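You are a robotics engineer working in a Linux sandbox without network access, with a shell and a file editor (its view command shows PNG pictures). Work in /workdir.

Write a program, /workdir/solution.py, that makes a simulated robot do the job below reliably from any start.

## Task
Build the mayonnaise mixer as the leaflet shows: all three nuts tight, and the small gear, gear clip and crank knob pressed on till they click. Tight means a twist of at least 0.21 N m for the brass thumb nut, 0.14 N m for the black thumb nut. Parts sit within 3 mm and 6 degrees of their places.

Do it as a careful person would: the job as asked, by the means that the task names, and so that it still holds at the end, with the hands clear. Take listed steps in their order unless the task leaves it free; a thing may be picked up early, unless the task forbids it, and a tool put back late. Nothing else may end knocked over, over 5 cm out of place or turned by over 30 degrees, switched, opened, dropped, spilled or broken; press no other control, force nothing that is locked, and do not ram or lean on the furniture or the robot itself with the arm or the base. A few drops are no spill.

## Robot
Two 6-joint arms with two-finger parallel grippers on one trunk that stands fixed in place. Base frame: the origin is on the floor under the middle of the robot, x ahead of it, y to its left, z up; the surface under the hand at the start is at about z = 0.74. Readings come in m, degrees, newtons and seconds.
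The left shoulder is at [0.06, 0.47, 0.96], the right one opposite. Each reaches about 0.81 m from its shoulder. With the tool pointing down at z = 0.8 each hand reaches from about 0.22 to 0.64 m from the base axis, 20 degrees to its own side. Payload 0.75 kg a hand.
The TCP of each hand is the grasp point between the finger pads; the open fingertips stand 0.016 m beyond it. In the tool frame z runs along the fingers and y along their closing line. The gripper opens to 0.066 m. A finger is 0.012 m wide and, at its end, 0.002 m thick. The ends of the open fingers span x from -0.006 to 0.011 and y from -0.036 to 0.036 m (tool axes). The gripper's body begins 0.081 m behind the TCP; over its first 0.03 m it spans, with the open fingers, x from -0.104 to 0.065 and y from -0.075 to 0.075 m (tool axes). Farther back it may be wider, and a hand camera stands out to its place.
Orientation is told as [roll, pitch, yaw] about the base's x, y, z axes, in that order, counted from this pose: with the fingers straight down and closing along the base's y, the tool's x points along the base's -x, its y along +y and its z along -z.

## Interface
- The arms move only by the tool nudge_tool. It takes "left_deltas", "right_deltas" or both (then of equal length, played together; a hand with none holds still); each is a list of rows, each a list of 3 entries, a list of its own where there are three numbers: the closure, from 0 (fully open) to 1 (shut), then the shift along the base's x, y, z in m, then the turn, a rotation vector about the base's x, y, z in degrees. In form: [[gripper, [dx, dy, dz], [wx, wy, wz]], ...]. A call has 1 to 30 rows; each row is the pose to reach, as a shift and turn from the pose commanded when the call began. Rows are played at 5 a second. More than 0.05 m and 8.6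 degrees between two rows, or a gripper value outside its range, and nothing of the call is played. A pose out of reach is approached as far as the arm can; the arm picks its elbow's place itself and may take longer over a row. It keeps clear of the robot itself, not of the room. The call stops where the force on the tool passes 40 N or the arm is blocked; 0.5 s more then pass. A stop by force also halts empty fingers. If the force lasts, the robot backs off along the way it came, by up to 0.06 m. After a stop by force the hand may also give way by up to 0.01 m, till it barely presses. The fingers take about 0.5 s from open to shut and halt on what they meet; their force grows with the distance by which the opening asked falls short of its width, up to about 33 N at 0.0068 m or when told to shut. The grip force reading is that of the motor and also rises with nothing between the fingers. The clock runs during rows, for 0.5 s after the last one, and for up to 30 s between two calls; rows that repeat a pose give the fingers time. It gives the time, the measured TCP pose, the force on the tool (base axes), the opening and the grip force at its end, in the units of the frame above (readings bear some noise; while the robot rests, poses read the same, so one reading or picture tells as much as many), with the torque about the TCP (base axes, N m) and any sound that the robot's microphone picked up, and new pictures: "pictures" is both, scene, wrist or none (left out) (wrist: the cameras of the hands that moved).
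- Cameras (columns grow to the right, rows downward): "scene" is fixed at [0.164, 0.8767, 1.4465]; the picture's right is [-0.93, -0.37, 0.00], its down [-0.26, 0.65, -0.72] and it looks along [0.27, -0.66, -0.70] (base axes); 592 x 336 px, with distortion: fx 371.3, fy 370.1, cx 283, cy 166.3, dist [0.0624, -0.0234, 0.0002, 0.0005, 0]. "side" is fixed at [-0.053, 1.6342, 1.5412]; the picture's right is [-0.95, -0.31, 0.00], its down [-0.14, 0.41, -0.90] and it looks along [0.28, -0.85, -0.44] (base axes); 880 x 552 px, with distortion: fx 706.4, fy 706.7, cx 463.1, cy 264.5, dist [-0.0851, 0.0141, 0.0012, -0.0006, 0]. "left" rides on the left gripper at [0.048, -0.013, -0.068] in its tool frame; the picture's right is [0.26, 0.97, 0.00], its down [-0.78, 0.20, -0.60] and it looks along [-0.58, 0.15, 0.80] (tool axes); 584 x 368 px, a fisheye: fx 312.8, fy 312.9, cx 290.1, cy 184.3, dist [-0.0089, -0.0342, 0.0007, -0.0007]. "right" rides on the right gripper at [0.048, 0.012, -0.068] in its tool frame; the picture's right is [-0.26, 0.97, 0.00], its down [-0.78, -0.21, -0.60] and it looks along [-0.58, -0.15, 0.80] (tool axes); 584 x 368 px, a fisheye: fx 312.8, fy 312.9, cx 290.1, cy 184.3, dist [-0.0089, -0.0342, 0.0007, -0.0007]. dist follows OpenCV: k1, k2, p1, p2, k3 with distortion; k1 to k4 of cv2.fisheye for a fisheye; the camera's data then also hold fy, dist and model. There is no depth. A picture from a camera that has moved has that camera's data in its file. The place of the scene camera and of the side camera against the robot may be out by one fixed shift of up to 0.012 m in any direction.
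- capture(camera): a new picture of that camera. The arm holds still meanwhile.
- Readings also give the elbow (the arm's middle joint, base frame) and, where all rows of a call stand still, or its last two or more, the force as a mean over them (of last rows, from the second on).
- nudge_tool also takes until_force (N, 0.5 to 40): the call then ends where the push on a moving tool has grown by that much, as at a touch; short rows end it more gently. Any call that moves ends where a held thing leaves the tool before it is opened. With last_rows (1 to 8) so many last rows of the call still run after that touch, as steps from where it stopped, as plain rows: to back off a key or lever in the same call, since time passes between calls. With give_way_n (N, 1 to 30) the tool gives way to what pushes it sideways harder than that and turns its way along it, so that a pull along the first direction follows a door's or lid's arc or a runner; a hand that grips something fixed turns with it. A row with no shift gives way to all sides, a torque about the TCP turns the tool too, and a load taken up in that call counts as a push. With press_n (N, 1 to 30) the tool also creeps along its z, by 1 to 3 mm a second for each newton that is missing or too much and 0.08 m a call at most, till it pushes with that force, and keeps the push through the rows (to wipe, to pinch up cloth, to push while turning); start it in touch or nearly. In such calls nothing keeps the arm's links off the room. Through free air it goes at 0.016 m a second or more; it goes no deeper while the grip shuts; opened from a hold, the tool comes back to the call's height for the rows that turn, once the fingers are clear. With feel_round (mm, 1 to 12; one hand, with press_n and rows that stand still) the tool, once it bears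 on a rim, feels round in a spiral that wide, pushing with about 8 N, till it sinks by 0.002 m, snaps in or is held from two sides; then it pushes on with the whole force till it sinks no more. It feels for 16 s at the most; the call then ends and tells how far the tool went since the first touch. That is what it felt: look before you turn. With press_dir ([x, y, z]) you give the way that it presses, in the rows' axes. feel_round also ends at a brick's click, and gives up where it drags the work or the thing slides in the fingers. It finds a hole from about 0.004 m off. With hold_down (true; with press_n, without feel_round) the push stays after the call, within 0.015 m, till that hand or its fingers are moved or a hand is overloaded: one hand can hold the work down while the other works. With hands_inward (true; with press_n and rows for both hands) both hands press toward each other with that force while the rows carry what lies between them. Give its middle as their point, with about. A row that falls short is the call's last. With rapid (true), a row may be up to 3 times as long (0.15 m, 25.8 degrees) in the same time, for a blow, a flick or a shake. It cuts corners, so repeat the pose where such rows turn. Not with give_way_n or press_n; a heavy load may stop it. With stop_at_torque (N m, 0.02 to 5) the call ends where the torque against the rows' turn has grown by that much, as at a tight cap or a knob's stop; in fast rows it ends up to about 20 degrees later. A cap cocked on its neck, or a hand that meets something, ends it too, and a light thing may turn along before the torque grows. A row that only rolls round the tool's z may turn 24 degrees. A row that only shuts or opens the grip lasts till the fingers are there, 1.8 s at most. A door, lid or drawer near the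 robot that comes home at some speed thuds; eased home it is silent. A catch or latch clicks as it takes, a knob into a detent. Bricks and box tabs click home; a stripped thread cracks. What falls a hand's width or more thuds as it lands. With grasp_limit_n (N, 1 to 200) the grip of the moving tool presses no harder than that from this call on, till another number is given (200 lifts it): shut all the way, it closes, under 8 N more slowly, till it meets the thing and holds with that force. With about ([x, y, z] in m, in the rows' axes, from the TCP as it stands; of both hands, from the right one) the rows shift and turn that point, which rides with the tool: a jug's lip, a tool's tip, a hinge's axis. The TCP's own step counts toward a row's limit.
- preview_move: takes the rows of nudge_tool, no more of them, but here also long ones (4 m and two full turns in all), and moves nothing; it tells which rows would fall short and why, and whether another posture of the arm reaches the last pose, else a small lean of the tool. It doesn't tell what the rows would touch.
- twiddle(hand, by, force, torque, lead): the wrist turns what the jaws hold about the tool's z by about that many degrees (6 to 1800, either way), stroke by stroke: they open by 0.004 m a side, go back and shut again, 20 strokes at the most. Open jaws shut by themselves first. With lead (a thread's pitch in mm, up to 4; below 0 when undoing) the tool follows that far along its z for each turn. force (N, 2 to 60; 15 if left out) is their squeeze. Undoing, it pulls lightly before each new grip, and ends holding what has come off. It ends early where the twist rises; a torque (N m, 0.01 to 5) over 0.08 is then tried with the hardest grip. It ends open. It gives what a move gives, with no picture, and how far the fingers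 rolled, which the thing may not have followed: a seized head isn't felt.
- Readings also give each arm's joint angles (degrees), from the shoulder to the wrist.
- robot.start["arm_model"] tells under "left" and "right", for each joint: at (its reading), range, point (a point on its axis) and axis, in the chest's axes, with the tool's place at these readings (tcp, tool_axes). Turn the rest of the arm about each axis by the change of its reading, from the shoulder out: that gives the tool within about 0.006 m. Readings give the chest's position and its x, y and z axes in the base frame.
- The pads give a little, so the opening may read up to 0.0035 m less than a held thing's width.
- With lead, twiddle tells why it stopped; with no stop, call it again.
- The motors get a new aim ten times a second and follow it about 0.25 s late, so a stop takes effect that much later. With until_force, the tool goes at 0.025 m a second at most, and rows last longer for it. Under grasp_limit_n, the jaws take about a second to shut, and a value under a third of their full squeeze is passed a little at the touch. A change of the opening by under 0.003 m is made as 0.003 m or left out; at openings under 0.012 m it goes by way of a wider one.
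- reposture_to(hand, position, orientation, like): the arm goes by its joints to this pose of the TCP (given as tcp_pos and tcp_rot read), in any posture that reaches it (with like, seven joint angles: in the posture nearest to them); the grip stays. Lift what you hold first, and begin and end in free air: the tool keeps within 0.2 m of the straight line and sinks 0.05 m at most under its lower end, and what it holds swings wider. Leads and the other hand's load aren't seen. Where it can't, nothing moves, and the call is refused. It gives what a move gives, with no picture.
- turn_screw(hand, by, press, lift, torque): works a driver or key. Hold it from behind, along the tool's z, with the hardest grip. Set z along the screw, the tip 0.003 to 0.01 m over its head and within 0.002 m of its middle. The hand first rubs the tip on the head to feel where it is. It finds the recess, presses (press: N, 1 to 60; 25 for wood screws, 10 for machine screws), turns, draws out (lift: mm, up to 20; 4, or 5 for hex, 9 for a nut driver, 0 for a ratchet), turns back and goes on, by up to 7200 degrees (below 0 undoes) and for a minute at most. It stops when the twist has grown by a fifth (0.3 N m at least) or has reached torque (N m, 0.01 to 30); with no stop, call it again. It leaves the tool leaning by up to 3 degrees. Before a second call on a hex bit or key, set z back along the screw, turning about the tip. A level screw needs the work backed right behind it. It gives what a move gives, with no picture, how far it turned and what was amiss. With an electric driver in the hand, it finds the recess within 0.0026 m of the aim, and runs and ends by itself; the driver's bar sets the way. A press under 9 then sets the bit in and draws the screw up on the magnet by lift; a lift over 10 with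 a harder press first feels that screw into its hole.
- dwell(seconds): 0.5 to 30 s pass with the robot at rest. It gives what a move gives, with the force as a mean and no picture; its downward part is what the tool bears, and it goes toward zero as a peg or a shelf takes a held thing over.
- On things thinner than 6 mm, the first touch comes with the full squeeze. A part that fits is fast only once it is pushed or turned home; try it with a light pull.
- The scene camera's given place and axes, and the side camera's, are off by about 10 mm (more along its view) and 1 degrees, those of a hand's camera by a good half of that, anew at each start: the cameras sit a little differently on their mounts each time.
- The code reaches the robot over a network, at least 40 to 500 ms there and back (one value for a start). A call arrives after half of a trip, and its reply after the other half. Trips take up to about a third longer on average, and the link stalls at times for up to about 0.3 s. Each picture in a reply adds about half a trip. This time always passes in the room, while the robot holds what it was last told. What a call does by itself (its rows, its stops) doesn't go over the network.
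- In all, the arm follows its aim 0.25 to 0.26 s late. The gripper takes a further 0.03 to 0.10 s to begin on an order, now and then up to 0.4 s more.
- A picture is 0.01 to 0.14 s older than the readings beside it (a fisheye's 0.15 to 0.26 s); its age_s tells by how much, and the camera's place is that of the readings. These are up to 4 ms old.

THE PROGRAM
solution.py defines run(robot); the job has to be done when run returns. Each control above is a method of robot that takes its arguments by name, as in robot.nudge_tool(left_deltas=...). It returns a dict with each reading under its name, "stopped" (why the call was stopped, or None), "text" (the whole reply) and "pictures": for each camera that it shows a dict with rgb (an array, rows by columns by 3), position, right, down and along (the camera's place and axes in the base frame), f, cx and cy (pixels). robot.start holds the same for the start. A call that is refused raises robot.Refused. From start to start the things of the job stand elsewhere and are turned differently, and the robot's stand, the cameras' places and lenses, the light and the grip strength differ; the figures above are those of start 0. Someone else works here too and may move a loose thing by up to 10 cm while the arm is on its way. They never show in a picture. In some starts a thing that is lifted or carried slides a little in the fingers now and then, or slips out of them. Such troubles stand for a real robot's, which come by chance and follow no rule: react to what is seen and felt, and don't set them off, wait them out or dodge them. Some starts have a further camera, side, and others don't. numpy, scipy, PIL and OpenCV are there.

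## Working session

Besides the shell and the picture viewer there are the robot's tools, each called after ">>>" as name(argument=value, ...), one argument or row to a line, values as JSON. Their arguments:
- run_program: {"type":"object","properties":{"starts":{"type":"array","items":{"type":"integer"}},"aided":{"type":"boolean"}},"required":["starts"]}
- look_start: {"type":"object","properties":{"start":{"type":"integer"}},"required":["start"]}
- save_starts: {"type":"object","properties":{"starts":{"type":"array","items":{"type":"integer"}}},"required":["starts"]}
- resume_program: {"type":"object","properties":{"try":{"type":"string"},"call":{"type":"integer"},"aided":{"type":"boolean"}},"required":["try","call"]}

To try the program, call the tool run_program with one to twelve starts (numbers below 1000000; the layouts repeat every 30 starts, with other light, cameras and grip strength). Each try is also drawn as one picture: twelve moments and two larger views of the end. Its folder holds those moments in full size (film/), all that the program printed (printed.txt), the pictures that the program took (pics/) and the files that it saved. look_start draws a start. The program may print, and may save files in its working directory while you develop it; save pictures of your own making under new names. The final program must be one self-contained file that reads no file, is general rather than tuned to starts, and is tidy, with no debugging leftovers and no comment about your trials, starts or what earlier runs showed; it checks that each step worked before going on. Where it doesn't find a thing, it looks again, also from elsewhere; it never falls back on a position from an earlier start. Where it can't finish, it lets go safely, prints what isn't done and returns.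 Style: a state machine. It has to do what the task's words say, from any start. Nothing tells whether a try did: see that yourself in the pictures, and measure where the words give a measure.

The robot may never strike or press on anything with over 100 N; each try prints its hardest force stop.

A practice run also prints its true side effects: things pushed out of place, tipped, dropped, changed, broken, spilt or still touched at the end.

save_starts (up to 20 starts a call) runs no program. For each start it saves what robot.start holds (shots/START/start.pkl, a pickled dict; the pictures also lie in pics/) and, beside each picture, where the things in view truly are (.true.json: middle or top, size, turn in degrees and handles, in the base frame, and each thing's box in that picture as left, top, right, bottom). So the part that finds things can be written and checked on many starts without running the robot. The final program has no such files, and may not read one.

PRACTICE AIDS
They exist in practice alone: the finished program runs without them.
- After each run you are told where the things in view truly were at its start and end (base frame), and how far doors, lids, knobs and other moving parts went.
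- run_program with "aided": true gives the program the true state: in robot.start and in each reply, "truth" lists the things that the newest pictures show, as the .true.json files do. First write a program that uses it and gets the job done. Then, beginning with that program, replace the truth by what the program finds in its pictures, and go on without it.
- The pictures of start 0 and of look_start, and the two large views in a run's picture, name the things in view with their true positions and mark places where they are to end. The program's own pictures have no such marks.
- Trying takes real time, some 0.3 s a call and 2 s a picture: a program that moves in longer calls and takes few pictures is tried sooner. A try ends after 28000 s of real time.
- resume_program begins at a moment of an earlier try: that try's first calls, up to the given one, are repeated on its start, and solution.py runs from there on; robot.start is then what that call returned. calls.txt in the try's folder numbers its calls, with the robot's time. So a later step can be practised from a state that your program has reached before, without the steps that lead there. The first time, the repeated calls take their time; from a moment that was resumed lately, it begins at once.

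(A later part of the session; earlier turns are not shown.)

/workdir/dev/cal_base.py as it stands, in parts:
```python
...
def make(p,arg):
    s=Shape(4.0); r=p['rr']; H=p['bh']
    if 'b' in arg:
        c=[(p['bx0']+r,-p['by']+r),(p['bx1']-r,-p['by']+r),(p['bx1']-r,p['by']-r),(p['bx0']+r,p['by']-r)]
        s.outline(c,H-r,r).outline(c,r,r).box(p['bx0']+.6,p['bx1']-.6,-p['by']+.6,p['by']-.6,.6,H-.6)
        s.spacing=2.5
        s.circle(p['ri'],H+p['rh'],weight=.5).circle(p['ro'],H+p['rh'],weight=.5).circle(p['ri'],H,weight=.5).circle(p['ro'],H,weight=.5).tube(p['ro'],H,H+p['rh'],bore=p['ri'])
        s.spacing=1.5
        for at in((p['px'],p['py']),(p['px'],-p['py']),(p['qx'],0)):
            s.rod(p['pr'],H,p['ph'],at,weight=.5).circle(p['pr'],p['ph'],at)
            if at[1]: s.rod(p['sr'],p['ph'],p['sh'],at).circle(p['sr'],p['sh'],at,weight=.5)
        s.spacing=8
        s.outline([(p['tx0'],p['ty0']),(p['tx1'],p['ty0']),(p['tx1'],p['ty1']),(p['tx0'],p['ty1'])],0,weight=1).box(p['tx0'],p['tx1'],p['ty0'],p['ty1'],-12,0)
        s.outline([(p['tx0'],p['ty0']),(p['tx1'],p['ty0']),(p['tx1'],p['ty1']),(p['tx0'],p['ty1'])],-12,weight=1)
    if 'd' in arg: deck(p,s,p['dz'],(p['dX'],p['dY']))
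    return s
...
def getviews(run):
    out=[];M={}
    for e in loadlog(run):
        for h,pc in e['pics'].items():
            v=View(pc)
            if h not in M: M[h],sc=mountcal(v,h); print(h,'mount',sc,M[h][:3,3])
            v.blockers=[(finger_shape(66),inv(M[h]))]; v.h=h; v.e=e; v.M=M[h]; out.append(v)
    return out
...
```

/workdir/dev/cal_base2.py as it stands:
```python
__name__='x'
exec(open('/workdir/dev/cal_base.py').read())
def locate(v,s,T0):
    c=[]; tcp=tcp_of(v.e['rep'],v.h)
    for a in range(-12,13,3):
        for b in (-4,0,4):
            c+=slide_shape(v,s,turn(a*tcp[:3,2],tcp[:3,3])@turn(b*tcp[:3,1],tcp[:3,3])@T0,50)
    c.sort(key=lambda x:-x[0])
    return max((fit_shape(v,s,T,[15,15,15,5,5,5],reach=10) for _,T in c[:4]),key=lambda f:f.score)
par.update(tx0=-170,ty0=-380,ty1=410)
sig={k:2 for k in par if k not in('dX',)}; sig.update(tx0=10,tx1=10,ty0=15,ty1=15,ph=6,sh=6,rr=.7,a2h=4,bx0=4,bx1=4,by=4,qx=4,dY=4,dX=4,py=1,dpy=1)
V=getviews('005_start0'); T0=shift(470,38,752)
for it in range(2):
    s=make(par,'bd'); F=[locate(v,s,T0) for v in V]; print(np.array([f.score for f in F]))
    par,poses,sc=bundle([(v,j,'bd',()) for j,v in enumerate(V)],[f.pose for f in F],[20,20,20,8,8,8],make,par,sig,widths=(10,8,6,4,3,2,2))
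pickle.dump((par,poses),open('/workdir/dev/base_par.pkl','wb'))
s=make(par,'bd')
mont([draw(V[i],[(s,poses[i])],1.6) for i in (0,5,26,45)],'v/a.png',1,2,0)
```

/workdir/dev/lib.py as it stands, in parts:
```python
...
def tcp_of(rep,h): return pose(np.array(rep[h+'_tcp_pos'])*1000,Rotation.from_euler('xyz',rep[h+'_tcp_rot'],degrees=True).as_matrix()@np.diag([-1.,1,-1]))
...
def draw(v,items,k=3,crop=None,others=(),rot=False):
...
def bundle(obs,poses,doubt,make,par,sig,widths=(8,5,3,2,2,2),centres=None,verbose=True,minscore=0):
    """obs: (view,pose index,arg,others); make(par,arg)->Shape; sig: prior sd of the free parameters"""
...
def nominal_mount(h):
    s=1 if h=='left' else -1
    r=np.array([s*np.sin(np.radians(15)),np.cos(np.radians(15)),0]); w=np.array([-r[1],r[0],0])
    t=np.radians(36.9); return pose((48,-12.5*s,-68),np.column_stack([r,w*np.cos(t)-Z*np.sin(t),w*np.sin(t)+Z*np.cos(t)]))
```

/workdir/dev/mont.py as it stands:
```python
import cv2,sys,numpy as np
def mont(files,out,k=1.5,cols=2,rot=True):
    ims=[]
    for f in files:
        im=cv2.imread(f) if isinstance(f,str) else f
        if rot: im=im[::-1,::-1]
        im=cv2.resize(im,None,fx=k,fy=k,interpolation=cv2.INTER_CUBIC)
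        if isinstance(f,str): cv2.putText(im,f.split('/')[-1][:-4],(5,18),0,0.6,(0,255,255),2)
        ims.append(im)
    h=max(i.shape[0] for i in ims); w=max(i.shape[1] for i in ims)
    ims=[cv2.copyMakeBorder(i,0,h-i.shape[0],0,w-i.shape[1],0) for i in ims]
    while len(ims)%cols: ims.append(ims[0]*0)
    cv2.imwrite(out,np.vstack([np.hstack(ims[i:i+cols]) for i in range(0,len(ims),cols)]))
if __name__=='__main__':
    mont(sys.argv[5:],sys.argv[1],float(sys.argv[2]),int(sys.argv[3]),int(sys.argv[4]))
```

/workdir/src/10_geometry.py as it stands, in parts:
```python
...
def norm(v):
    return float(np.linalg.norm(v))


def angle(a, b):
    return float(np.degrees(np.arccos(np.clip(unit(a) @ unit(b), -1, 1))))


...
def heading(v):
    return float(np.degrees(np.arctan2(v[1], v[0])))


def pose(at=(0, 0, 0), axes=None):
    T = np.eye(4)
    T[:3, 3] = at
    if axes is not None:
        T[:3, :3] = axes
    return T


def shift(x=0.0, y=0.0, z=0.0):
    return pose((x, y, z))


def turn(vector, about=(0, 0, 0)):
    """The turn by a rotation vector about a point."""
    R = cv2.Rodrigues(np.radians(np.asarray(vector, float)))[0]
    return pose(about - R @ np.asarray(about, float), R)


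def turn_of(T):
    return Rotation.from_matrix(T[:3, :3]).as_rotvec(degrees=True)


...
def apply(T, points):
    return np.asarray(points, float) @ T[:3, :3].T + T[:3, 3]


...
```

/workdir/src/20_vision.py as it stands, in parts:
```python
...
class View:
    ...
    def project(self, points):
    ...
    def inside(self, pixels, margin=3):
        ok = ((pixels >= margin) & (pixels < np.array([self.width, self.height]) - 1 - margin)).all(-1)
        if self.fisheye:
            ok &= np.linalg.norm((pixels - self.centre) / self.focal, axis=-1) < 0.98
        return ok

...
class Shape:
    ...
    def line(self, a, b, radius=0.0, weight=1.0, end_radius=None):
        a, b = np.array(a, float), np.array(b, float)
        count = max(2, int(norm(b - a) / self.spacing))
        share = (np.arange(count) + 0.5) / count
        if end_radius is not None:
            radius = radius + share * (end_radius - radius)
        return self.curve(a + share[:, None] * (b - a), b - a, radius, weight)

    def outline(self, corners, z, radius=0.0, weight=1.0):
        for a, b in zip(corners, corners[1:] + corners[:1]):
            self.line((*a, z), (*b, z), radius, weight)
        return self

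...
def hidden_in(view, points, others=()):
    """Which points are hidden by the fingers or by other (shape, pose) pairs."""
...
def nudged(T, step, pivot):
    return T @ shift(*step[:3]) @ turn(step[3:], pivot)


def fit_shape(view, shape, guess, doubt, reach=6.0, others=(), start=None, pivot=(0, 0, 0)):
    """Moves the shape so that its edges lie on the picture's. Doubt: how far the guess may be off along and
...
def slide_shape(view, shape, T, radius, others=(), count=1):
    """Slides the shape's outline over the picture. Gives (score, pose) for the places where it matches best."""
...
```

View /workdir/v/a.png

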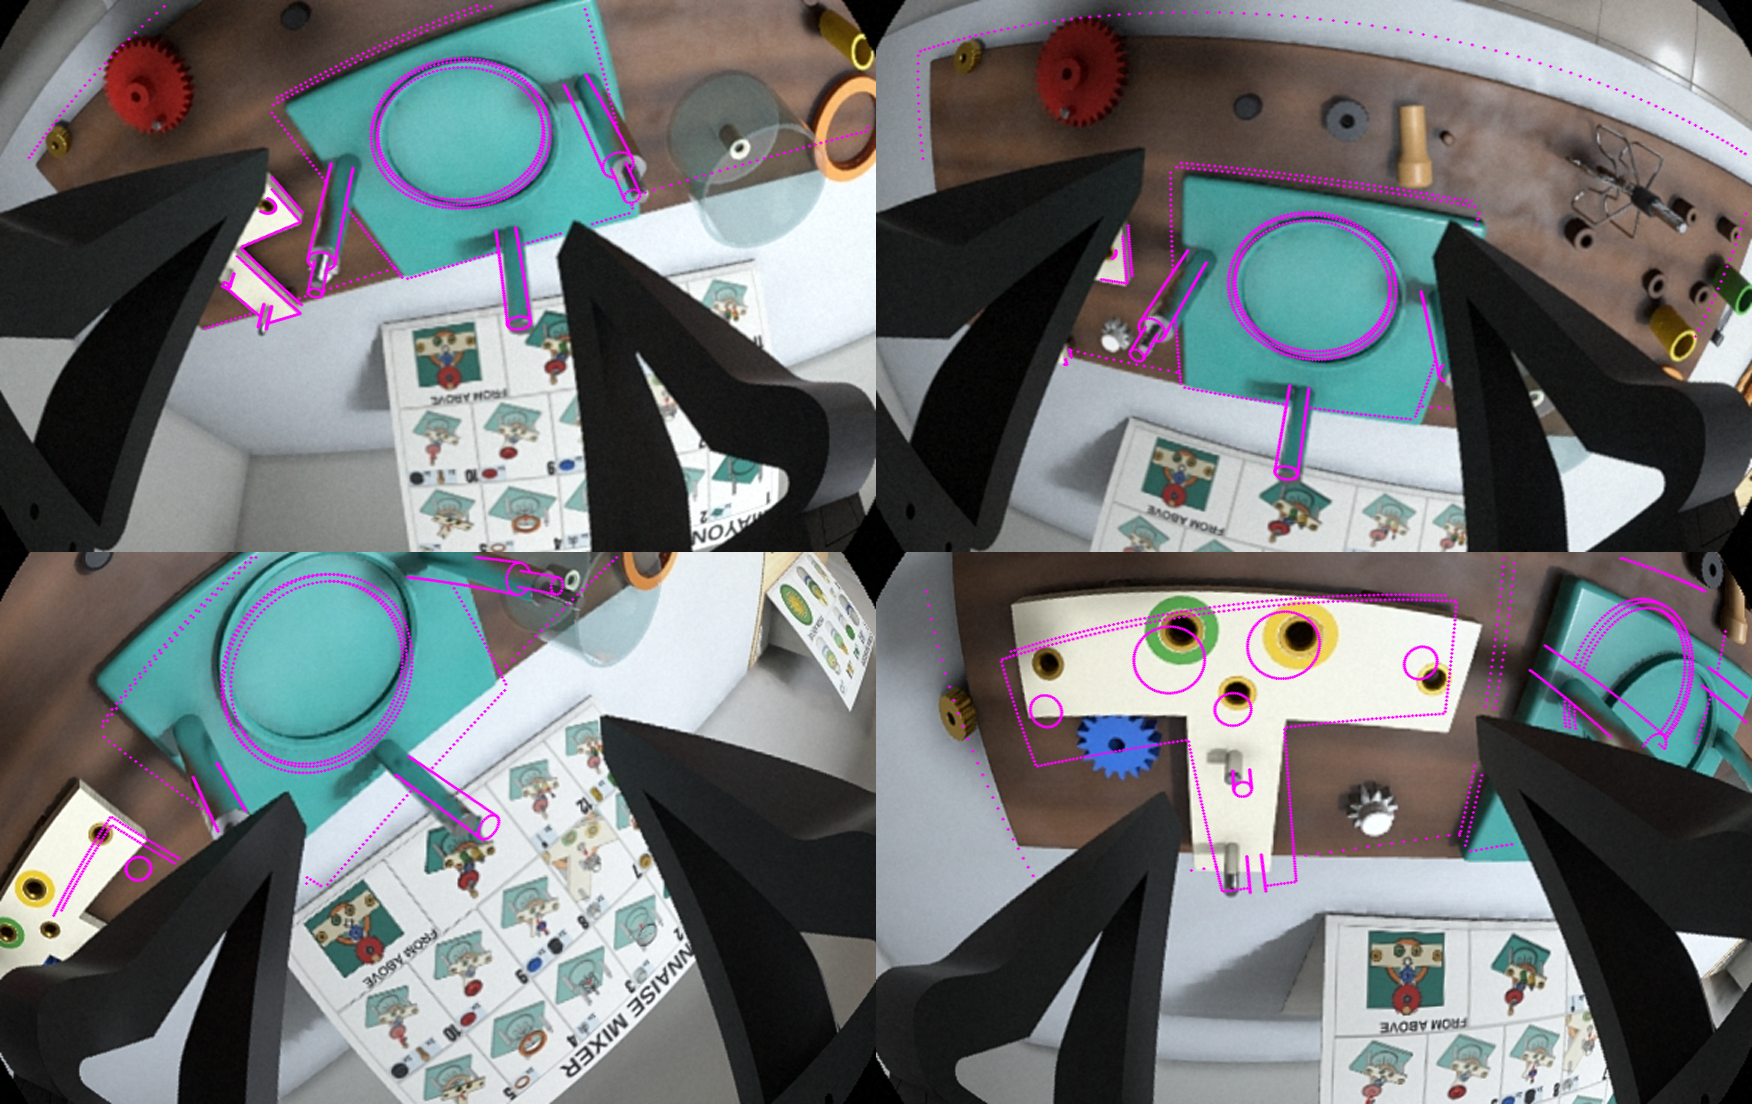

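```bash
cd /workdir && sed -i 's|count = max(2, int(norm(b - a) / self.spacing))|count = max(2, int(norm(b - a) / self.spacing + 0.43))|' src/20_vision.py && time python3 dev/cal_base2.py
```

```text
left mount 0.8621791783780016 [ 48.31  -8.66 -71.39]
right mount 0.878088266524744 [ 50.32  10.31 -67.48]
[0.46 0.54 0.54 0.43 0.5  0.5  0.49 0.53 0.44 0.48 0.43 0.53 0.49 0.55 0.44 0.44 0.54 0.5  0.55 0.49 0.41 0.52 0.42 0.47 0.41 0.43 0.49 0.48 0.49 0.49 0.48 0.55 0.46
 0.47 0.48 0.45 0.41 0.49 0.44 0.53 0.69 0.55 0.47 0.61 0.51 0.65 0.64 0.66]
dt=9.64(0.10) dx0=-43.69(0.06) dx1=13.30(0.06) dx2=114.92(0.13) dw=22.05(0.03) br=7.16(0.03) px=-13.83(0.04) py=84.48(0.06) dpy=85.93(0.06) cr=11.82(0.03) hx=-30.17(0.06) hy=24.08(0.06) a1=34.17(0.09) a1r=3.87(0.04) a1h=17.09(0.18) a2=94.41(0.12) a2r=3.87(0.04) a2h=28.00(4.00) rr=-0.01(0.01) bh=16.90(0.08) bx0=-72.96(0.06) bx1=114.77(0.09) by=103.55(0.07) ri=58.69(0.05) ro=58.70(0.05) rh=-0.21(0.06) qx=94.57(0.09) pr=8.65(0.02) ph=108.48(0.11) sr=3.82(0.03) sh=128.53(0.17) tx0=-167.90(0.12) tx1=130.06(0.12) ty0=-398.64(0.22) ty1=396.69(0.42) dz=13.19(0.14) dY=-249.48(0.12) dX=4.98(0.06)
scores [0.6  0.66 0.73 0.77]
[0.77 0.69 0.78 0.67 0.73 0.74 0.75 0.76 0.64 0.66 0.7  0.69 0.64 0.73 0.66 0.62 0.76 0.69 0.74 0.7  0.71 0.74 0.68 0.69 0.72 0.76 0.75 0.77 0.75 0.76 0.76 0.75 0.73
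 0.76 0.7  0.72 0.67 0.77 0.82 0.73 0.75 0.74 0.72 0.73 0.72 0.74 0.75 0.79]
dt=9.58(0.10) dx0=-44.35(0.06) dx1=12.69(0.06) dx2=114.47(0.13) dw=22.06(0.03) br=7.89(0.02) px=-14.15(0.04) py=84.45(0.06) dpy=84.90(0.05) cr=11.83(0.03) hx=-30.83(0.06) hy=23.94(0.06) a1=33.57(0.09) a1r=3.88(0.04) a1h=17.07(0.18) a2=93.91(0.12) a2r=3.87(0.04) a2h=28.00(4.00) rr=-0.01(0.01) bh=17.35(0.08) bx0=-73.11(0.06) bx1=114.77(0.09) by=103.55(0.07) ri=58.74(0.05) ro=58.74(0.05) rh=-0.28(0.06) qx=94.34(0.09) pr=8.65(0.02) ph=109.09(0.11) sr=3.81(0.03) sh=129.10(0.17) tx0=-168.08(0.12) tx1=130.49(0.12) ty0=-399.00(0.22) ty1=397.37(0.42) dz=13.64(0.14) dY=-249.46(0.12) dX=5.49(0.06)
scores [0.61 0.67 0.74 0.79]
real	1m27.117s
user	1m29.895s
sys	0m0.476s
```

```bash
cd /workdir && cat > dev/t.py <<'E'
__name__='x'
exec(open('/workdir/dev/cal_base.py').read())
par,poses=pickle.load(open('/workdir/dev/base_par.pkl','rb'))
V=getviews('005_start0'); s=make(par,'bd')
def best(P,minel=0,maxel=90):
    b=[]
    for i,v in enumerate(V):
        W=apply(poses[i],P); uv=v.project(W); d=v.pose[:3,3]-W; el=90-angle(d,poses[i][:3,2])
        if v.inside(uv,40) and not hidden_in(v,W+np.array([[0,0,0],[10,0,0],[-10,0,0],[0,10,0],[0,-10,0.]])).any() and minel<el<maxel: b.append((norm(d),i,uv))
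    return min(b,key=lambda x:x[0])
ims=[]
for P,a,b in(((-14,85,115),0,50),((-14,-85,115),0,60),((-50,-50,17),0,55),((60,-250,25),0,55),((-25,-240,23),0,90),((-70,100,10),0,50)):
    d,i,uv=best(np.array(P,float),a,b); print(i,d)
    ims+=[draw(V[i],[],3.5,(uv,130,110)),draw(V[i],[(s,poses[i])],3.5,(uv,130,110))]
mont(ims,'v/a.png',1,4,1)
E
python3 dev/t.py
```

```text
left mount 0.8621791783780016 [ 48.31  -8.66 -71.39]
right mount 0.878088266524744 [ 50.32  10.31 -67.48]
8 184.54322821181125
38 166.42059934988225
31 261.50450853998717
43 224.19533937139602
43 182.32120833654665
37 285.4348049338781
```

View /workdir/v/a.png

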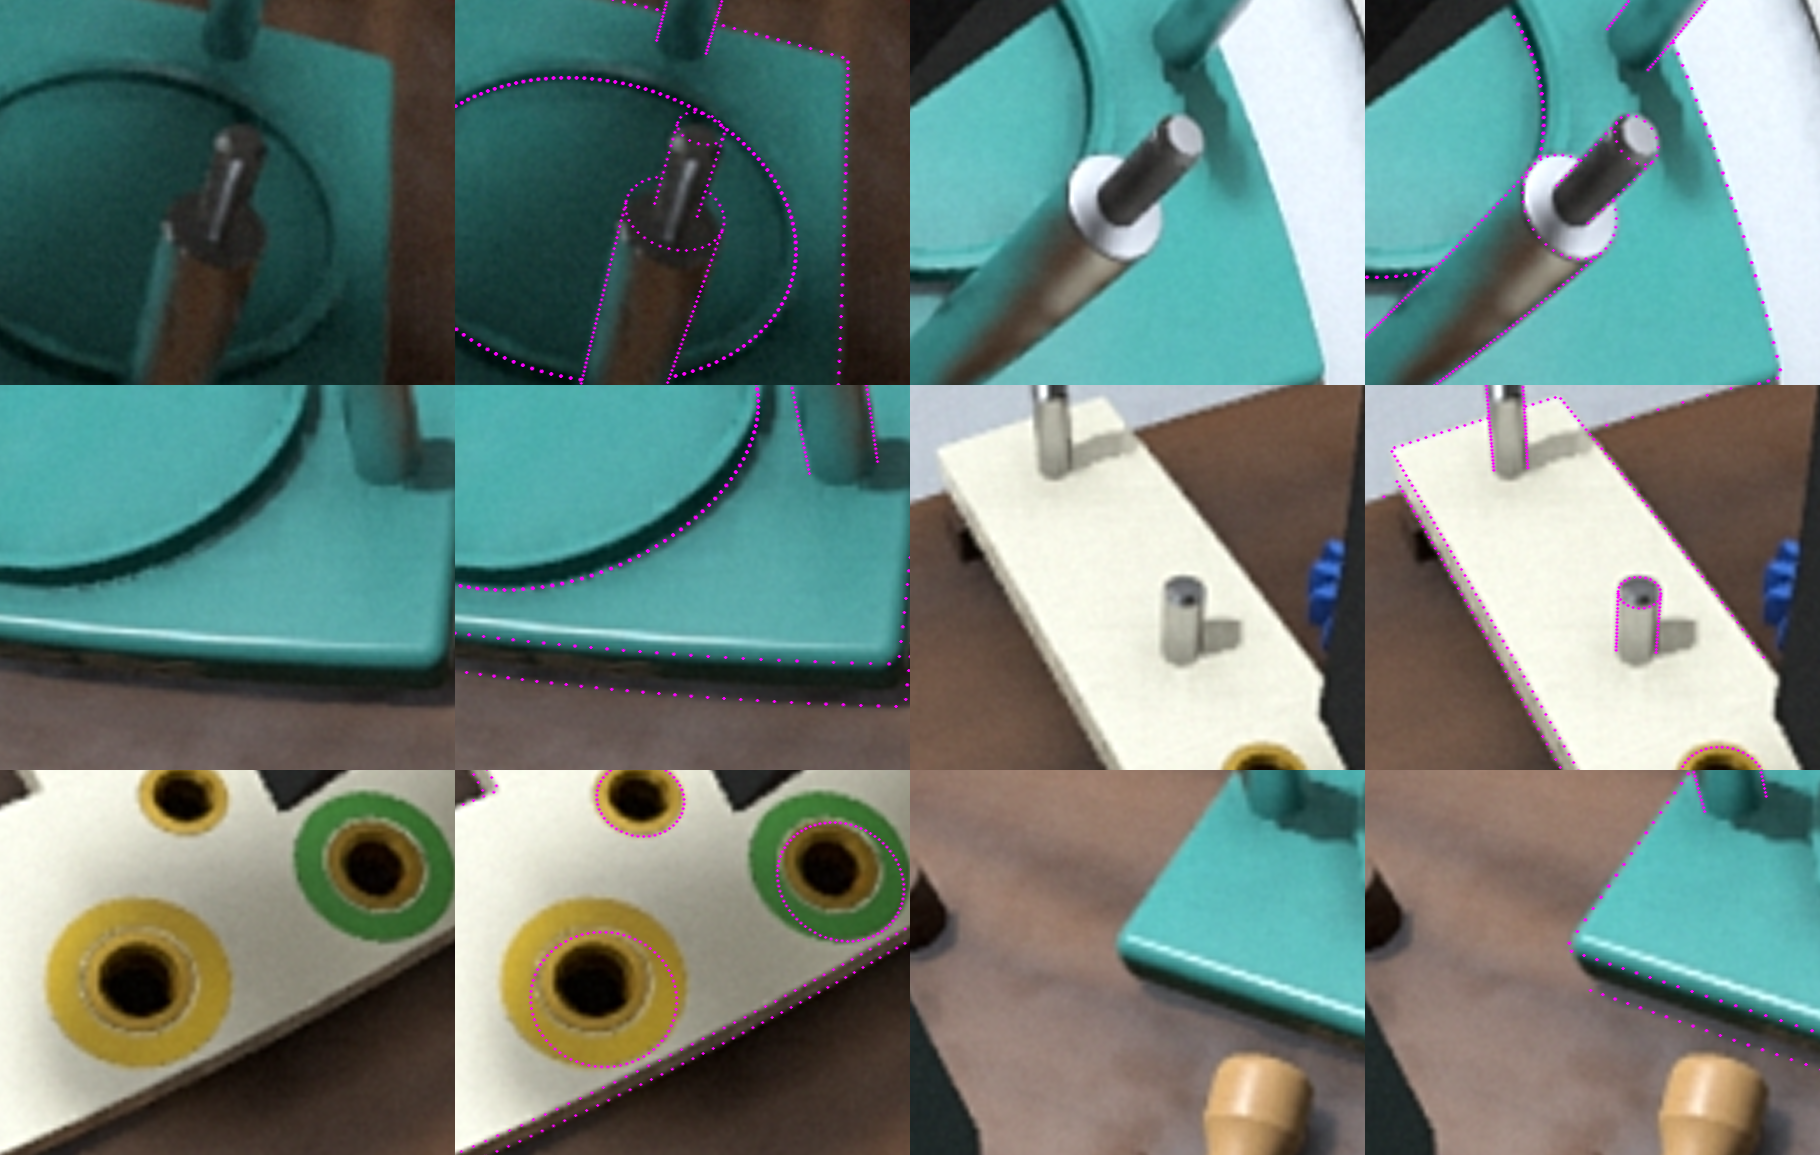

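```bash
cd /workdir && cat > dev/cal_base3.py <<'E'
__name__='x'
exec(open('/workdir/dev/cal_base.py').read())
par,poses=pickle.load(open('/workdir/dev/base_par.pkl','rb'))
par.update(rr=3,bh=14,ri=56,ro=59.5,rh=5,cr=15,hx=-28,by=104,bx0=-74,bx1=115,pr=8.7,dz=12.5,dt=10)
V=getviews('005_start0')
sig={k:1 for k in par}; del sig['a2h']; sig.update(rr=.3,dt=.3)
for it in range(2):
    par,poses,sc=bundle([(v,j,'bd',()) for j,v in enumerate(V)],poses,[20,20,20,8,8,8],make,par,sig,widths=(3,2,2,2,2))
pickle.dump((par,poses),open('/workdir/dev/base_par.pkl','wb'))
E
python3 dev/cal_base3.py; sed -i 's/(((-14,85,115),0,50)/(((50,0,20),50,90)/' dev/t.py; python3 dev/t.py >/dev/null
```

```text
left mount 0.8621791783780016 [ 48.31  -8.66 -71.39]
right mount 0.878088266524744 [ 50.32  10.31 -67.48]
dt=9.69(0.09) dx0=-44.97(0.05) dx1=12.11(0.05) dx2=113.84(0.12) dw=22.06(0.03) br=7.99(0.02) px=-14.94(0.04) py=84.79(0.06) dpy=84.87(0.05) cr=15.04(0.02) hx=-27.87(0.05) hy=23.97(0.03) a1=33.01(0.08) a1r=3.87(0.04) a1h=17.07(0.17) a2=93.38(0.11) a2r=3.87(0.04) rr=4.10(0.10) bh=18.07(0.13) bx0=-76.02(0.07) bx1=115.00(0.19) by=104.27(0.07) ri=56.48(0.04) ro=60.65(0.04) rh=0.09(0.06) qx=93.67(0.08) pr=8.68(0.01) ph=108.75(0.13) sr=3.84(0.02) sh=128.76(0.17) tx0=-169.48(0.11) tx1=129.06(0.14) ty0=-398.83(0.21) ty1=398.81(0.39) dz=13.16(0.15) dX=5.05(0.06) dY=-249.67(0.11)
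scores [0.6  0.65 0.74 0.82]
dt=9.63(0.09) dx0=-44.92(0.05) dx1=12.14(0.05) dx2=113.89(0.12) dw=22.06(0.03) br=7.99(0.02) px=-14.87(0.04) py=84.70(0.06) dpy=84.87(0.05) cr=15.04(0.02) hx=-27.84(0.05) hy=23.97(0.03) a1=33.01(0.08) a1r=3.87(0.04) a1h=17.08(0.17) a2=93.37(0.11) a2r=3.87(0.04) rr=1.49(0.04) bh=19.42(0.10) bx0=-74.05(0.06) bx1=113.50(0.09) by=103.69(0.07) ri=56.42(0.04) ro=60.55(0.04) rh=0.06(0.05) qx=93.53(0.08) pr=8.67(0.01) ph=110.00(0.12) sr=3.84(0.02) sh=129.94(0.16) tx0=-169.45(0.11) tx1=130.18(0.12) ty0=-399.67(0.21) ty1=399.77(0.38) dz=14.32(0.14) dX=5.15(0.05) dY=-249.67(0.11)
scores [0.64 0.67 0.76 0.83]
```

View /workdir/v/a.png

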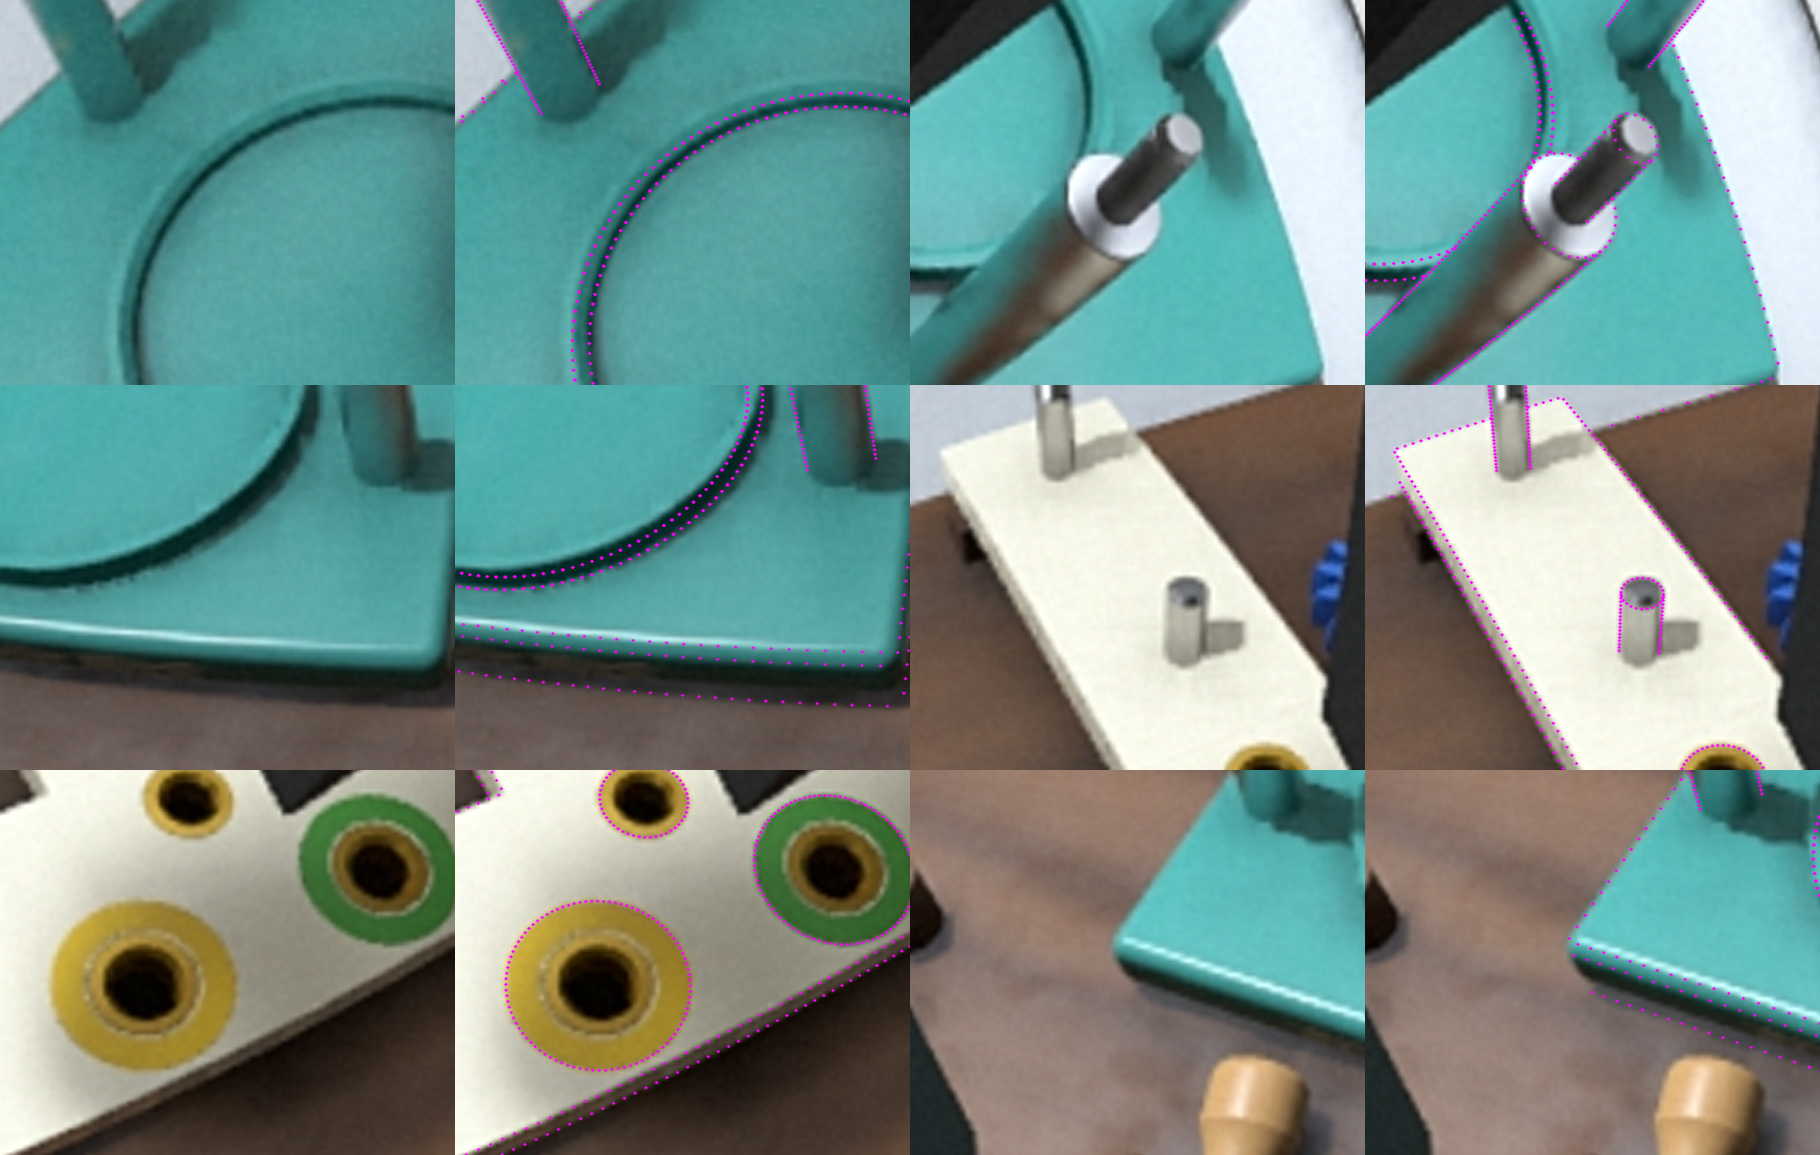

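```bash
cd /workdir && python3 - <<'E'
import re
s=open('dev/cal_base.py').read()
s=s.replace("(p['tx0'],p['ty1'])],0,weight=1).box(p['tx0'],p['tx1'],p['ty0'],p['ty1'],-12,0)","(p['tx0'],p['ty1'])],p['tz1'],weight=1).box(p['tx0'],p['tx1'],p['ty0'],p['ty1'],p['tz0'],p['tz1'])").replace("(p['tx0'],p['ty1'])],-12,weight=1)","(p['tx0'],p['ty1'])],p['tz0'],weight=1)")
s=s.replace("s.outline(c,H-r,r).outline(c,r,r).box(p['bx0']+.6,p['bx1']-.6,-p['by']+.6,p['by']-.6,.6,H-.6)","s.outline(c,H-r,r).box(p['bx0']+.8,p['bx1']-.8,-p['by']+.8,p['by']-.8,.6,H-.8)")
s+='''
def locate(v,s,T0):
    c=[]; tcp=tcp_of(v.e['rep'],v.h)
    for a in range(-12,13,3):
        for b in (-4,0,4):
            c+=slide_shape(v,s,turn(a*tcp[:3,2],tcp[:3,3])@turn(b*tcp[:3,1],tcp[:3,3])@T0,50)
    c.sort(key=lambda x:-x[0])
    return max((fit_shape(v,s,T,[15,15,15,5,5,5],reach=10) for _,T in c[:4]),key=lambda f:f.score)
'''
open('dev/cal_base.py','w').write(s)
E
cat > dev/cal_base4.py <<'E'
__name__='x'
exec(open('/workdir/dev/cal_base.py').read())
par,poses=pickle.load(open('/workdir/dev/base_par.pkl','rb'))
par.update(dt=10,dx0=-45,dx1=12,dx2=114,dw=22,br=8,px=-15,py=85,dpy=85,cr=15,hx=-28,hy=24,a1=33,a2=93.5,dz=12,dX=5,dY=-250,rr=3,bh=12,ri=56,ro=60,rh=6,ph=108,sh=128,tz0=-12,tz1=0,bx0=-75,bx1=115,by=105,tx0=-170,tx1=130,ty0=-400,ty1=400)
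V=[];P=[];s=make(par,'bd')
for st,B in((0,(465,48,752)),(6,(465,-102,752)),(1,(515,-52,752))):
    W=getviews(f'005_start{st}')
    for v in W: v.B=B; v.st=st; f=locate(v,s,shift(*B)); V.append(v); P.append(f.pose); v.maps=None
sig={k:1 for k in 'bh ri ro rh ph sh tz0 tz1 bx0 bx1 by pr sr qx a2 a1h a1r a2r dt'.split()}
par,P,sc=bundle([(v,j,'bd',()) for j,v in enumerate(V)],P,[20,20,20,8,8,8],make,par,sig,widths=(3,2,2,2,2))
out=[dict(st=v.st,h=v.h,score=c,rep=v.e['rep'],cmd=v.e['cmd'][v.h],cam_rep=v.pose,M=v.M,cam=shift(*v.B)@inv(T)@v.pose) for v,T,c in zip(V,P,sc)]
pickle.dump((par,out),open('/workdir/dev/armdata.pkl','wb'))
E
python3 dev/cal_base4.py; cat > dev/t.py <<'E'
exec(open('/workdir/dev/lib.py').read())
par,D=pickle.load(open('/workdir/dev/armdata.pkl','rb'))
for st in(0,6,1):
  for h in('left','right'):
    R=[]
    for d in D:
        if d['st']==st and d['h']==h:
            t=d['cam']@inv(d['M']); r=tcp_of(d['rep'],h); e=inv(r)@t
            R.append(np.r_[t[:3,3]-r[:3,3],turn_of(t@inv(r)),e[:3,3],turn_of(e)])
    R=np.array(R); print(st,h,'world/tool err mean',np.median(R,0)); print('          sd',R.std(0))
E
python3 dev/t.py
```

```text
left mount 0.8621791783780016 [ 48.31  -8.66 -71.39]
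right mount 0.878088266524744 [ 50.32  10.31 -67.48]
left mount 0.8290100413697611 [ 46.22 -17.21 -66.51]
right mount 0.8813301650183057 [ 47.07  14.39 -66.72]
left mount 0.805371751806035 [ 56.26 -19.69 -69.9 ]
right mount 0.8613096446315726 [ 46.57   3.64 -66.76]
bh=17.39(0.06) ri=56.01(0.02) ro=60.84(0.02) rh=-0.18(0.03) ph=107.69(0.06) sh=127.89(0.08) tz0=-7.97(0.45) tz1=-2.08(0.06) bx0=-73.84(0.02) bx1=114.20(0.04) by=104.08(0.02) pr=8.70(0.01) sr=3.82(0.01) qx=93.76(0.03) a2=93.56(0.05) a1h=17.04(0.09) a1r=3.83(0.02) a2r=3.84(0.02) dt=9.73(0.05)
scores [0.66 0.73 0.79 0.85]
0 left world/tool err mean [-1.04  1.56 -0.47 -1.62  1.63  1.32  1.21  0.37  0.47  1.74  0.16 -1.48]
          sd [1.39 1.31 1.44 0.27 0.27 0.37 1.78 1.51 1.29 0.62 1.31 0.67]
0 right world/tool err mean [ 1.27  3.48 -2.49 -3.74 -4.18  7.96 -2.04  1.96  3.19  3.4  -0.75 -9.27]
          sd [1.84 1.93 1.71 0.79 1.26 0.8  2.91 2.75 1.77 1.11 2.32 1.37]
6 left world/tool err mean [-0.11 -4.69 -1.7   1.24 -2.37 -0.61 -3.53 -1.64  2.48 -1.83  0.54  1.22]
          sd [1.17 1.1  1.72 0.43 0.2  0.37 2.08 2.61 2.   0.74 1.44 0.69]
6 right world/tool err mean [ 0.05 -2.77  0.04  2.51  2.73 -0.21  0.52 -0.93  0.18 -2.9   1.1   0.28]
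          sd [1.2  2.26 2.05 0.84 0.78 0.74 2.22 2.3  1.98 1.18 2.45 1.31]
1 left world/tool err mean [ 1.79  3.02 -2.68  1.73  0.46  0.54  2.7   2.05  2.54 -0.11  1.65 -0.26]
          sd [0.73 0.57 1.14 0.18 0.24 0.29 1.75 1.74 0.85 0.92 0.52 0.27]
1 right world/tool err mean [-0.57  3.84 -1.24 -0.98 -2.23  6.09 -1.59  2.14  1.9   1.36 -0.79 -6.64]
          sd [0.56 1.42 1.25 1.11 1.12 0.46 2.4  1.57 1.33 0.83 0.77 0.37]
```

```bash
cd /workdir && cat > src/40_arm.py <<'E'
# ----------------------------------------------------------------------------
# The arms: kinematics, and what the pictures have taught about their errors.
# ----------------------------------------------------------------------------
DOWN = np.diag([-1.0, 1.0, -1.0])
SIDE = {'left': 1, 'right': -1}
UPPER_ARM, FOREARM, HAND, CRANK = np.hypot(300, 60), 300.0, 200.0, np.degrees(np.arctan2(60, 300))
FLANGE = pose(axes=np.array([[0, 0, 1.0], [0, 1, 0], [-1, 0, 0]]))


def shoulder(hand):
    return np.array([60.0, 470.0 * SIDE[hand], 960.0])


def joint_frames(hand, q):
    """The frames after each of the six joints, and the tool's."""
    frames = [pose(shoulder(hand)) @ turn(q[0] * Z)]
    frames.append(frames[-1] @ turn((q[1] + CRANK) * Y))
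    frames.append(frames[-1] @ shift(z=UPPER_ARM) @ turn((q[2] - CRANK - 90) * Y))
    frames.append(frames[-1] @ shift(x=FOREARM) @ turn(q[3] * X))
    frames.append(frames[-1] @ turn(q[4] * Y))
    frames.append(frames[-1] @ turn(q[5] * X))
    return frames + [frames[-1] @ shift(x=HAND) @ FLANGE]


def tool_at(hand, q):
    return joint_frames(hand, q)[-1]


def slack(hand, T):
    """How much farther the wrist could go before the arm is stretched."""
    return UPPER_ARM + FOREARM - norm(apply(T, -HAND * Z) - shoulder(hand))


def joints_for(hand, T):
    way = apply(T, -HAND * Z) - shoulder(hand)
    far = min(norm(way), UPPER_ARM + FOREARM - 1e-6)
    bend = 180 - np.degrees(np.arccos(np.clip((UPPER_ARM ** 2 + FOREARM ** 2 - far ** 2) / (2 * UPPER_ARM * FOREARM), -1, 1)))
    lift = np.degrees(np.arccos(np.clip((UPPER_ARM ** 2 + far ** 2 - FOREARM ** 2) / (2 * UPPER_ARM * far), -1, 1)))
    q = [heading(way), angle(way, Z) - lift - CRANK, bend + CRANK]
    M = (inv(turn(q[0] * Z) @ turn((q[1] + q[2] - 90) * Y)) @ T @ inv(FLANGE))[:3, :3]
    wrist = [np.arctan2(M[1, 0], -M[2, 0]), np.arccos(np.clip(M[0, 0], -1, 1)), np.arctan2(M[0, 1], M[0, 2])]
    return np.r_[q, np.degrees(wrist)]


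def jacobian(hand, q):
    """The tool's shift and turn for a degree of each joint."""
    frames = joint_frames(hand, q)
    axes = [F[:3, k] for F, k in zip(frames, (2, 1, 1, 0, 1, 0))]
    return np.array([np.r_[np.radians(np.cross(a, frames[-1][:3, 3] - F[:3, 3])), a] for a, F in zip(axes, frames)]).T


def twist(A, B):
    """The shift and turn from pose B to pose A, in the room's axes."""
    return np.r_[A[:3, 3] - B[:3, 3], turn_of(A @ inv(B))]


E
cat > dev/t.py <<'E'
exec(open('/workdir/dev/lib.py').read())
from scipy.optimize import least_squares
par,D=pickle.load(open('/workdir/dev/armdata.pkl','rb'))
def grav(h,q):
    F=joint_frames(h,q); ax=[f[:3,k] for f,k in zip(F,(2,1,1,0,1,0))]
    m=[(0.8,apply(F[1],[0,0,200]),1),(0.6,apply(F[2],[150,0,0]),2),(0.3,apply(F[2],[280,0,0]),3),(0.8,apply(F[5],[90,0,15]),5)]
    return np.array([sum(np.cross(c-F[j][:3,3],[0,0,-9.81*w])@ax[j] for w,c,l in m if l>=j)/1000 for j in range(6)])
for st in(0,6,1):
  for h in('left','right'):
    S=[d for d in D if d['st']==st and d['h']==h]
    for src in ('tcp','cam'):
      if src=='tcp': Rd=[tcp_of(d['rep'],h) for d in S]
      else:
        Mm=nominal_mount(h); Rd=[d['cam_rep']@inv(Mm) for d in S]
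      Q=[joints_for(h,r) for r in Rd]; G=[grav(h,q) for q in Q]; Tt=[d['cam']@inv(d['M']) for d in S]
      dq=[np.clip((joints_for(h,pose(d['cmd'][0]*1000,d['cmd'][1]))-q),-1,1) for d,q in zip(S,Q)]
      for name,use in (('off',[1,0,0,0]),('off+mount',[1,0,1,0]),('off+grav+mount',[1,1,1,0]),('all',[1,1,1,1])):
        def res(x):
            r=[twist(t,shift(*x[18:21])@tool_at(h,q+x[:6]+use[1]*x[6:12]*g+use[3]*x[21:27]*e)@nudged(np.eye(4),use[2]*x[12:18],np.zeros(3)))*[1,1,1,3,3,3] for t,q,g,e in zip(Tt,Q,G,dq)]
            return np.r_[np.ravel(r),x[:6]/8,x[6:12]/2,x[12:15]/1,x[15:18]/4,x[18:21]/1,x[21:27]/2]
        if src=='cam' and name!='off+grav+mount': continue
        o=least_squares(res,np.zeros(27),loss='soft_l1'); r=o.fun[:6*len(S)].reshape(-1,6)/[1,1,1,3,3,3]
        print(st,h,src,name,'rms',1.48*np.median(np.abs(r),0), ('off',o.x[:6],'g',o.x[6:12],'m',o.x[12:18]) if name=='off+grav+mount' and src=='tcp' else '')
E
python3 dev/t.py | sed 's/array//g'
```

```text
0 left tcp off rms [0.23 0.4  0.27 0.16 0.09 0.1 ] 
0 left tcp off+mount rms [0.34 0.22 0.39 0.04 0.06 0.09] 
0 left tcp off+grav+mount rms [0.37 0.23 0.34 0.06 0.05 0.09] ('off', ([ 0.78, -0.25,  0.45, -2.26, -0.21, -0.03]), 'g', ([-0.  , -0.  , -0.02,  0.09, -0.06,  0.02]), 'm', ([-0.04,  0.4 ,  0.59,  0.15,  0.01, -0.01]))
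0 left tcp all rms [0.41 0.24 0.29 0.07 0.07 0.09] 
0 left cam off+grav+mount rms [0.33 0.36 0.28 0.05 0.08 0.06] 
0 right tcp off rms [0.34 0.35 0.57 0.07 0.1  0.06] 
0 right tcp off+mount rms [0.28 0.26 0.46 0.05 0.11 0.05] 
0 right tcp off+grav+mount rms [0.35 0.21 0.27 0.05 0.1  0.05] ('off', ([ 1.63,  0.69,  0.3 , -4.91,  0.14, -4.51]), 'g', ([ 0.  , -0.03, -0.16,  0.05, -0.07, -0.39]), 'm', ([-0.22,  0.47,  0.29, -0.02, -0.01, -1.02]))
0 right tcp all rms [0.4  0.3  0.19 0.05 0.09 0.06] 
0 right cam off+grav+mount rms [0.38 0.27 0.23 0.05 0.11 0.06] 
6 left tcp off rms [0.55 0.29 0.26 0.11 0.08 0.08] 
6 left tcp off+mount rms [0.41 0.32 0.21 0.04 0.08 0.05] 
6 left tcp off+grav+mount rms [0.41 0.28 0.29 0.05 0.07 0.04] ('off', ([-1.11,  0.59, -0.26,  2.93, -0.51, -0.67]), 'g', ([ 0.  , -0.03, -0.02, -0.12, -0.13, -0.42]), 'm', ([-0.4 , -0.25,  0.63,  0.09,  0.11, -0.17]))
6 left tcp all rms [0.43 0.29 0.2  0.06 0.08 0.05] 
6 left cam off+grav+mount rms [0.38 0.3  0.24 0.04 0.08 0.05] 
6 right tcp off rms [0.4  0.39 0.43 0.09 0.07 0.08] 
6 right tcp off+mount rms [0.39 0.32 0.39 0.1  0.07 0.08] 
6 right tcp off+grav+mount rms [0.27 0.35 0.48 0.09 0.09 0.08] ('off', ([-1.64,  0.23, -0.75,  3.89,  1.2 , -1.92]), 'g', ([-0.  , -0.02,  0.18, -0.19, -0.05,  0.17]), 'm', ([-0.18,  0.25,  0.26, -0.06,  0.03, -0.47]))
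6 right tcp all rms [0.32 0.37 0.46 0.11 0.1  0.08] 
6 right cam off+grav+mount rms [0.22 0.3  0.46 0.08 0.11 0.05] 
1 left tcp off rms [0.25 0.3  0.34 0.1  0.07 0.04] 
1 left tcp off+mount rms [0.23 0.23 0.36 0.09 0.07 0.04] 
1 left tcp off+grav+mount rms [0.23 0.23 0.35 0.1  0.08 0.04] ('off', ([-0.07,  0.69, -0.78,  0.92,  1.55, -0.52]), 'g', ([-0.  , -0.02,  0.07, -0.29, -0.08, -0.43]), 'm', ([-0.34,  0.13,  0.25, -0.02,  0.12, -0.13]))
1 left tcp all rms [0.2  0.32 0.31 0.09 0.07 0.04] 
1 left cam off+grav+mount rms [0.33 0.34 0.36 0.06 0.09 0.05] 
1 right tcp off rms [0.62 0.42 0.45 0.13 0.14 0.05] 
1 right tcp off+mount rms [0.37 0.32 0.43 0.14 0.13 0.06] 
1 right tcp off+grav+mount rms [0.4  0.29 0.45 0.12 0.11 0.07] ('off', ([ 0.4 ,  0.24, -0.57, -1.26, -1.33, -4.65]), 'g', ([-0.  ,  0.  ,  0.11, -0.33, -0.43, -0.43]), 'm', ([-0.22,  0.35,  0.42, -0.  , -0.02, -1.04]))
1 right tcp all rms [0.36 0.28 0.4  0.11 0.11 0.06] 
1 right cam off+grav+mount rms [0.34 0.26 0.46 0.15 0.08 0.06] 
```

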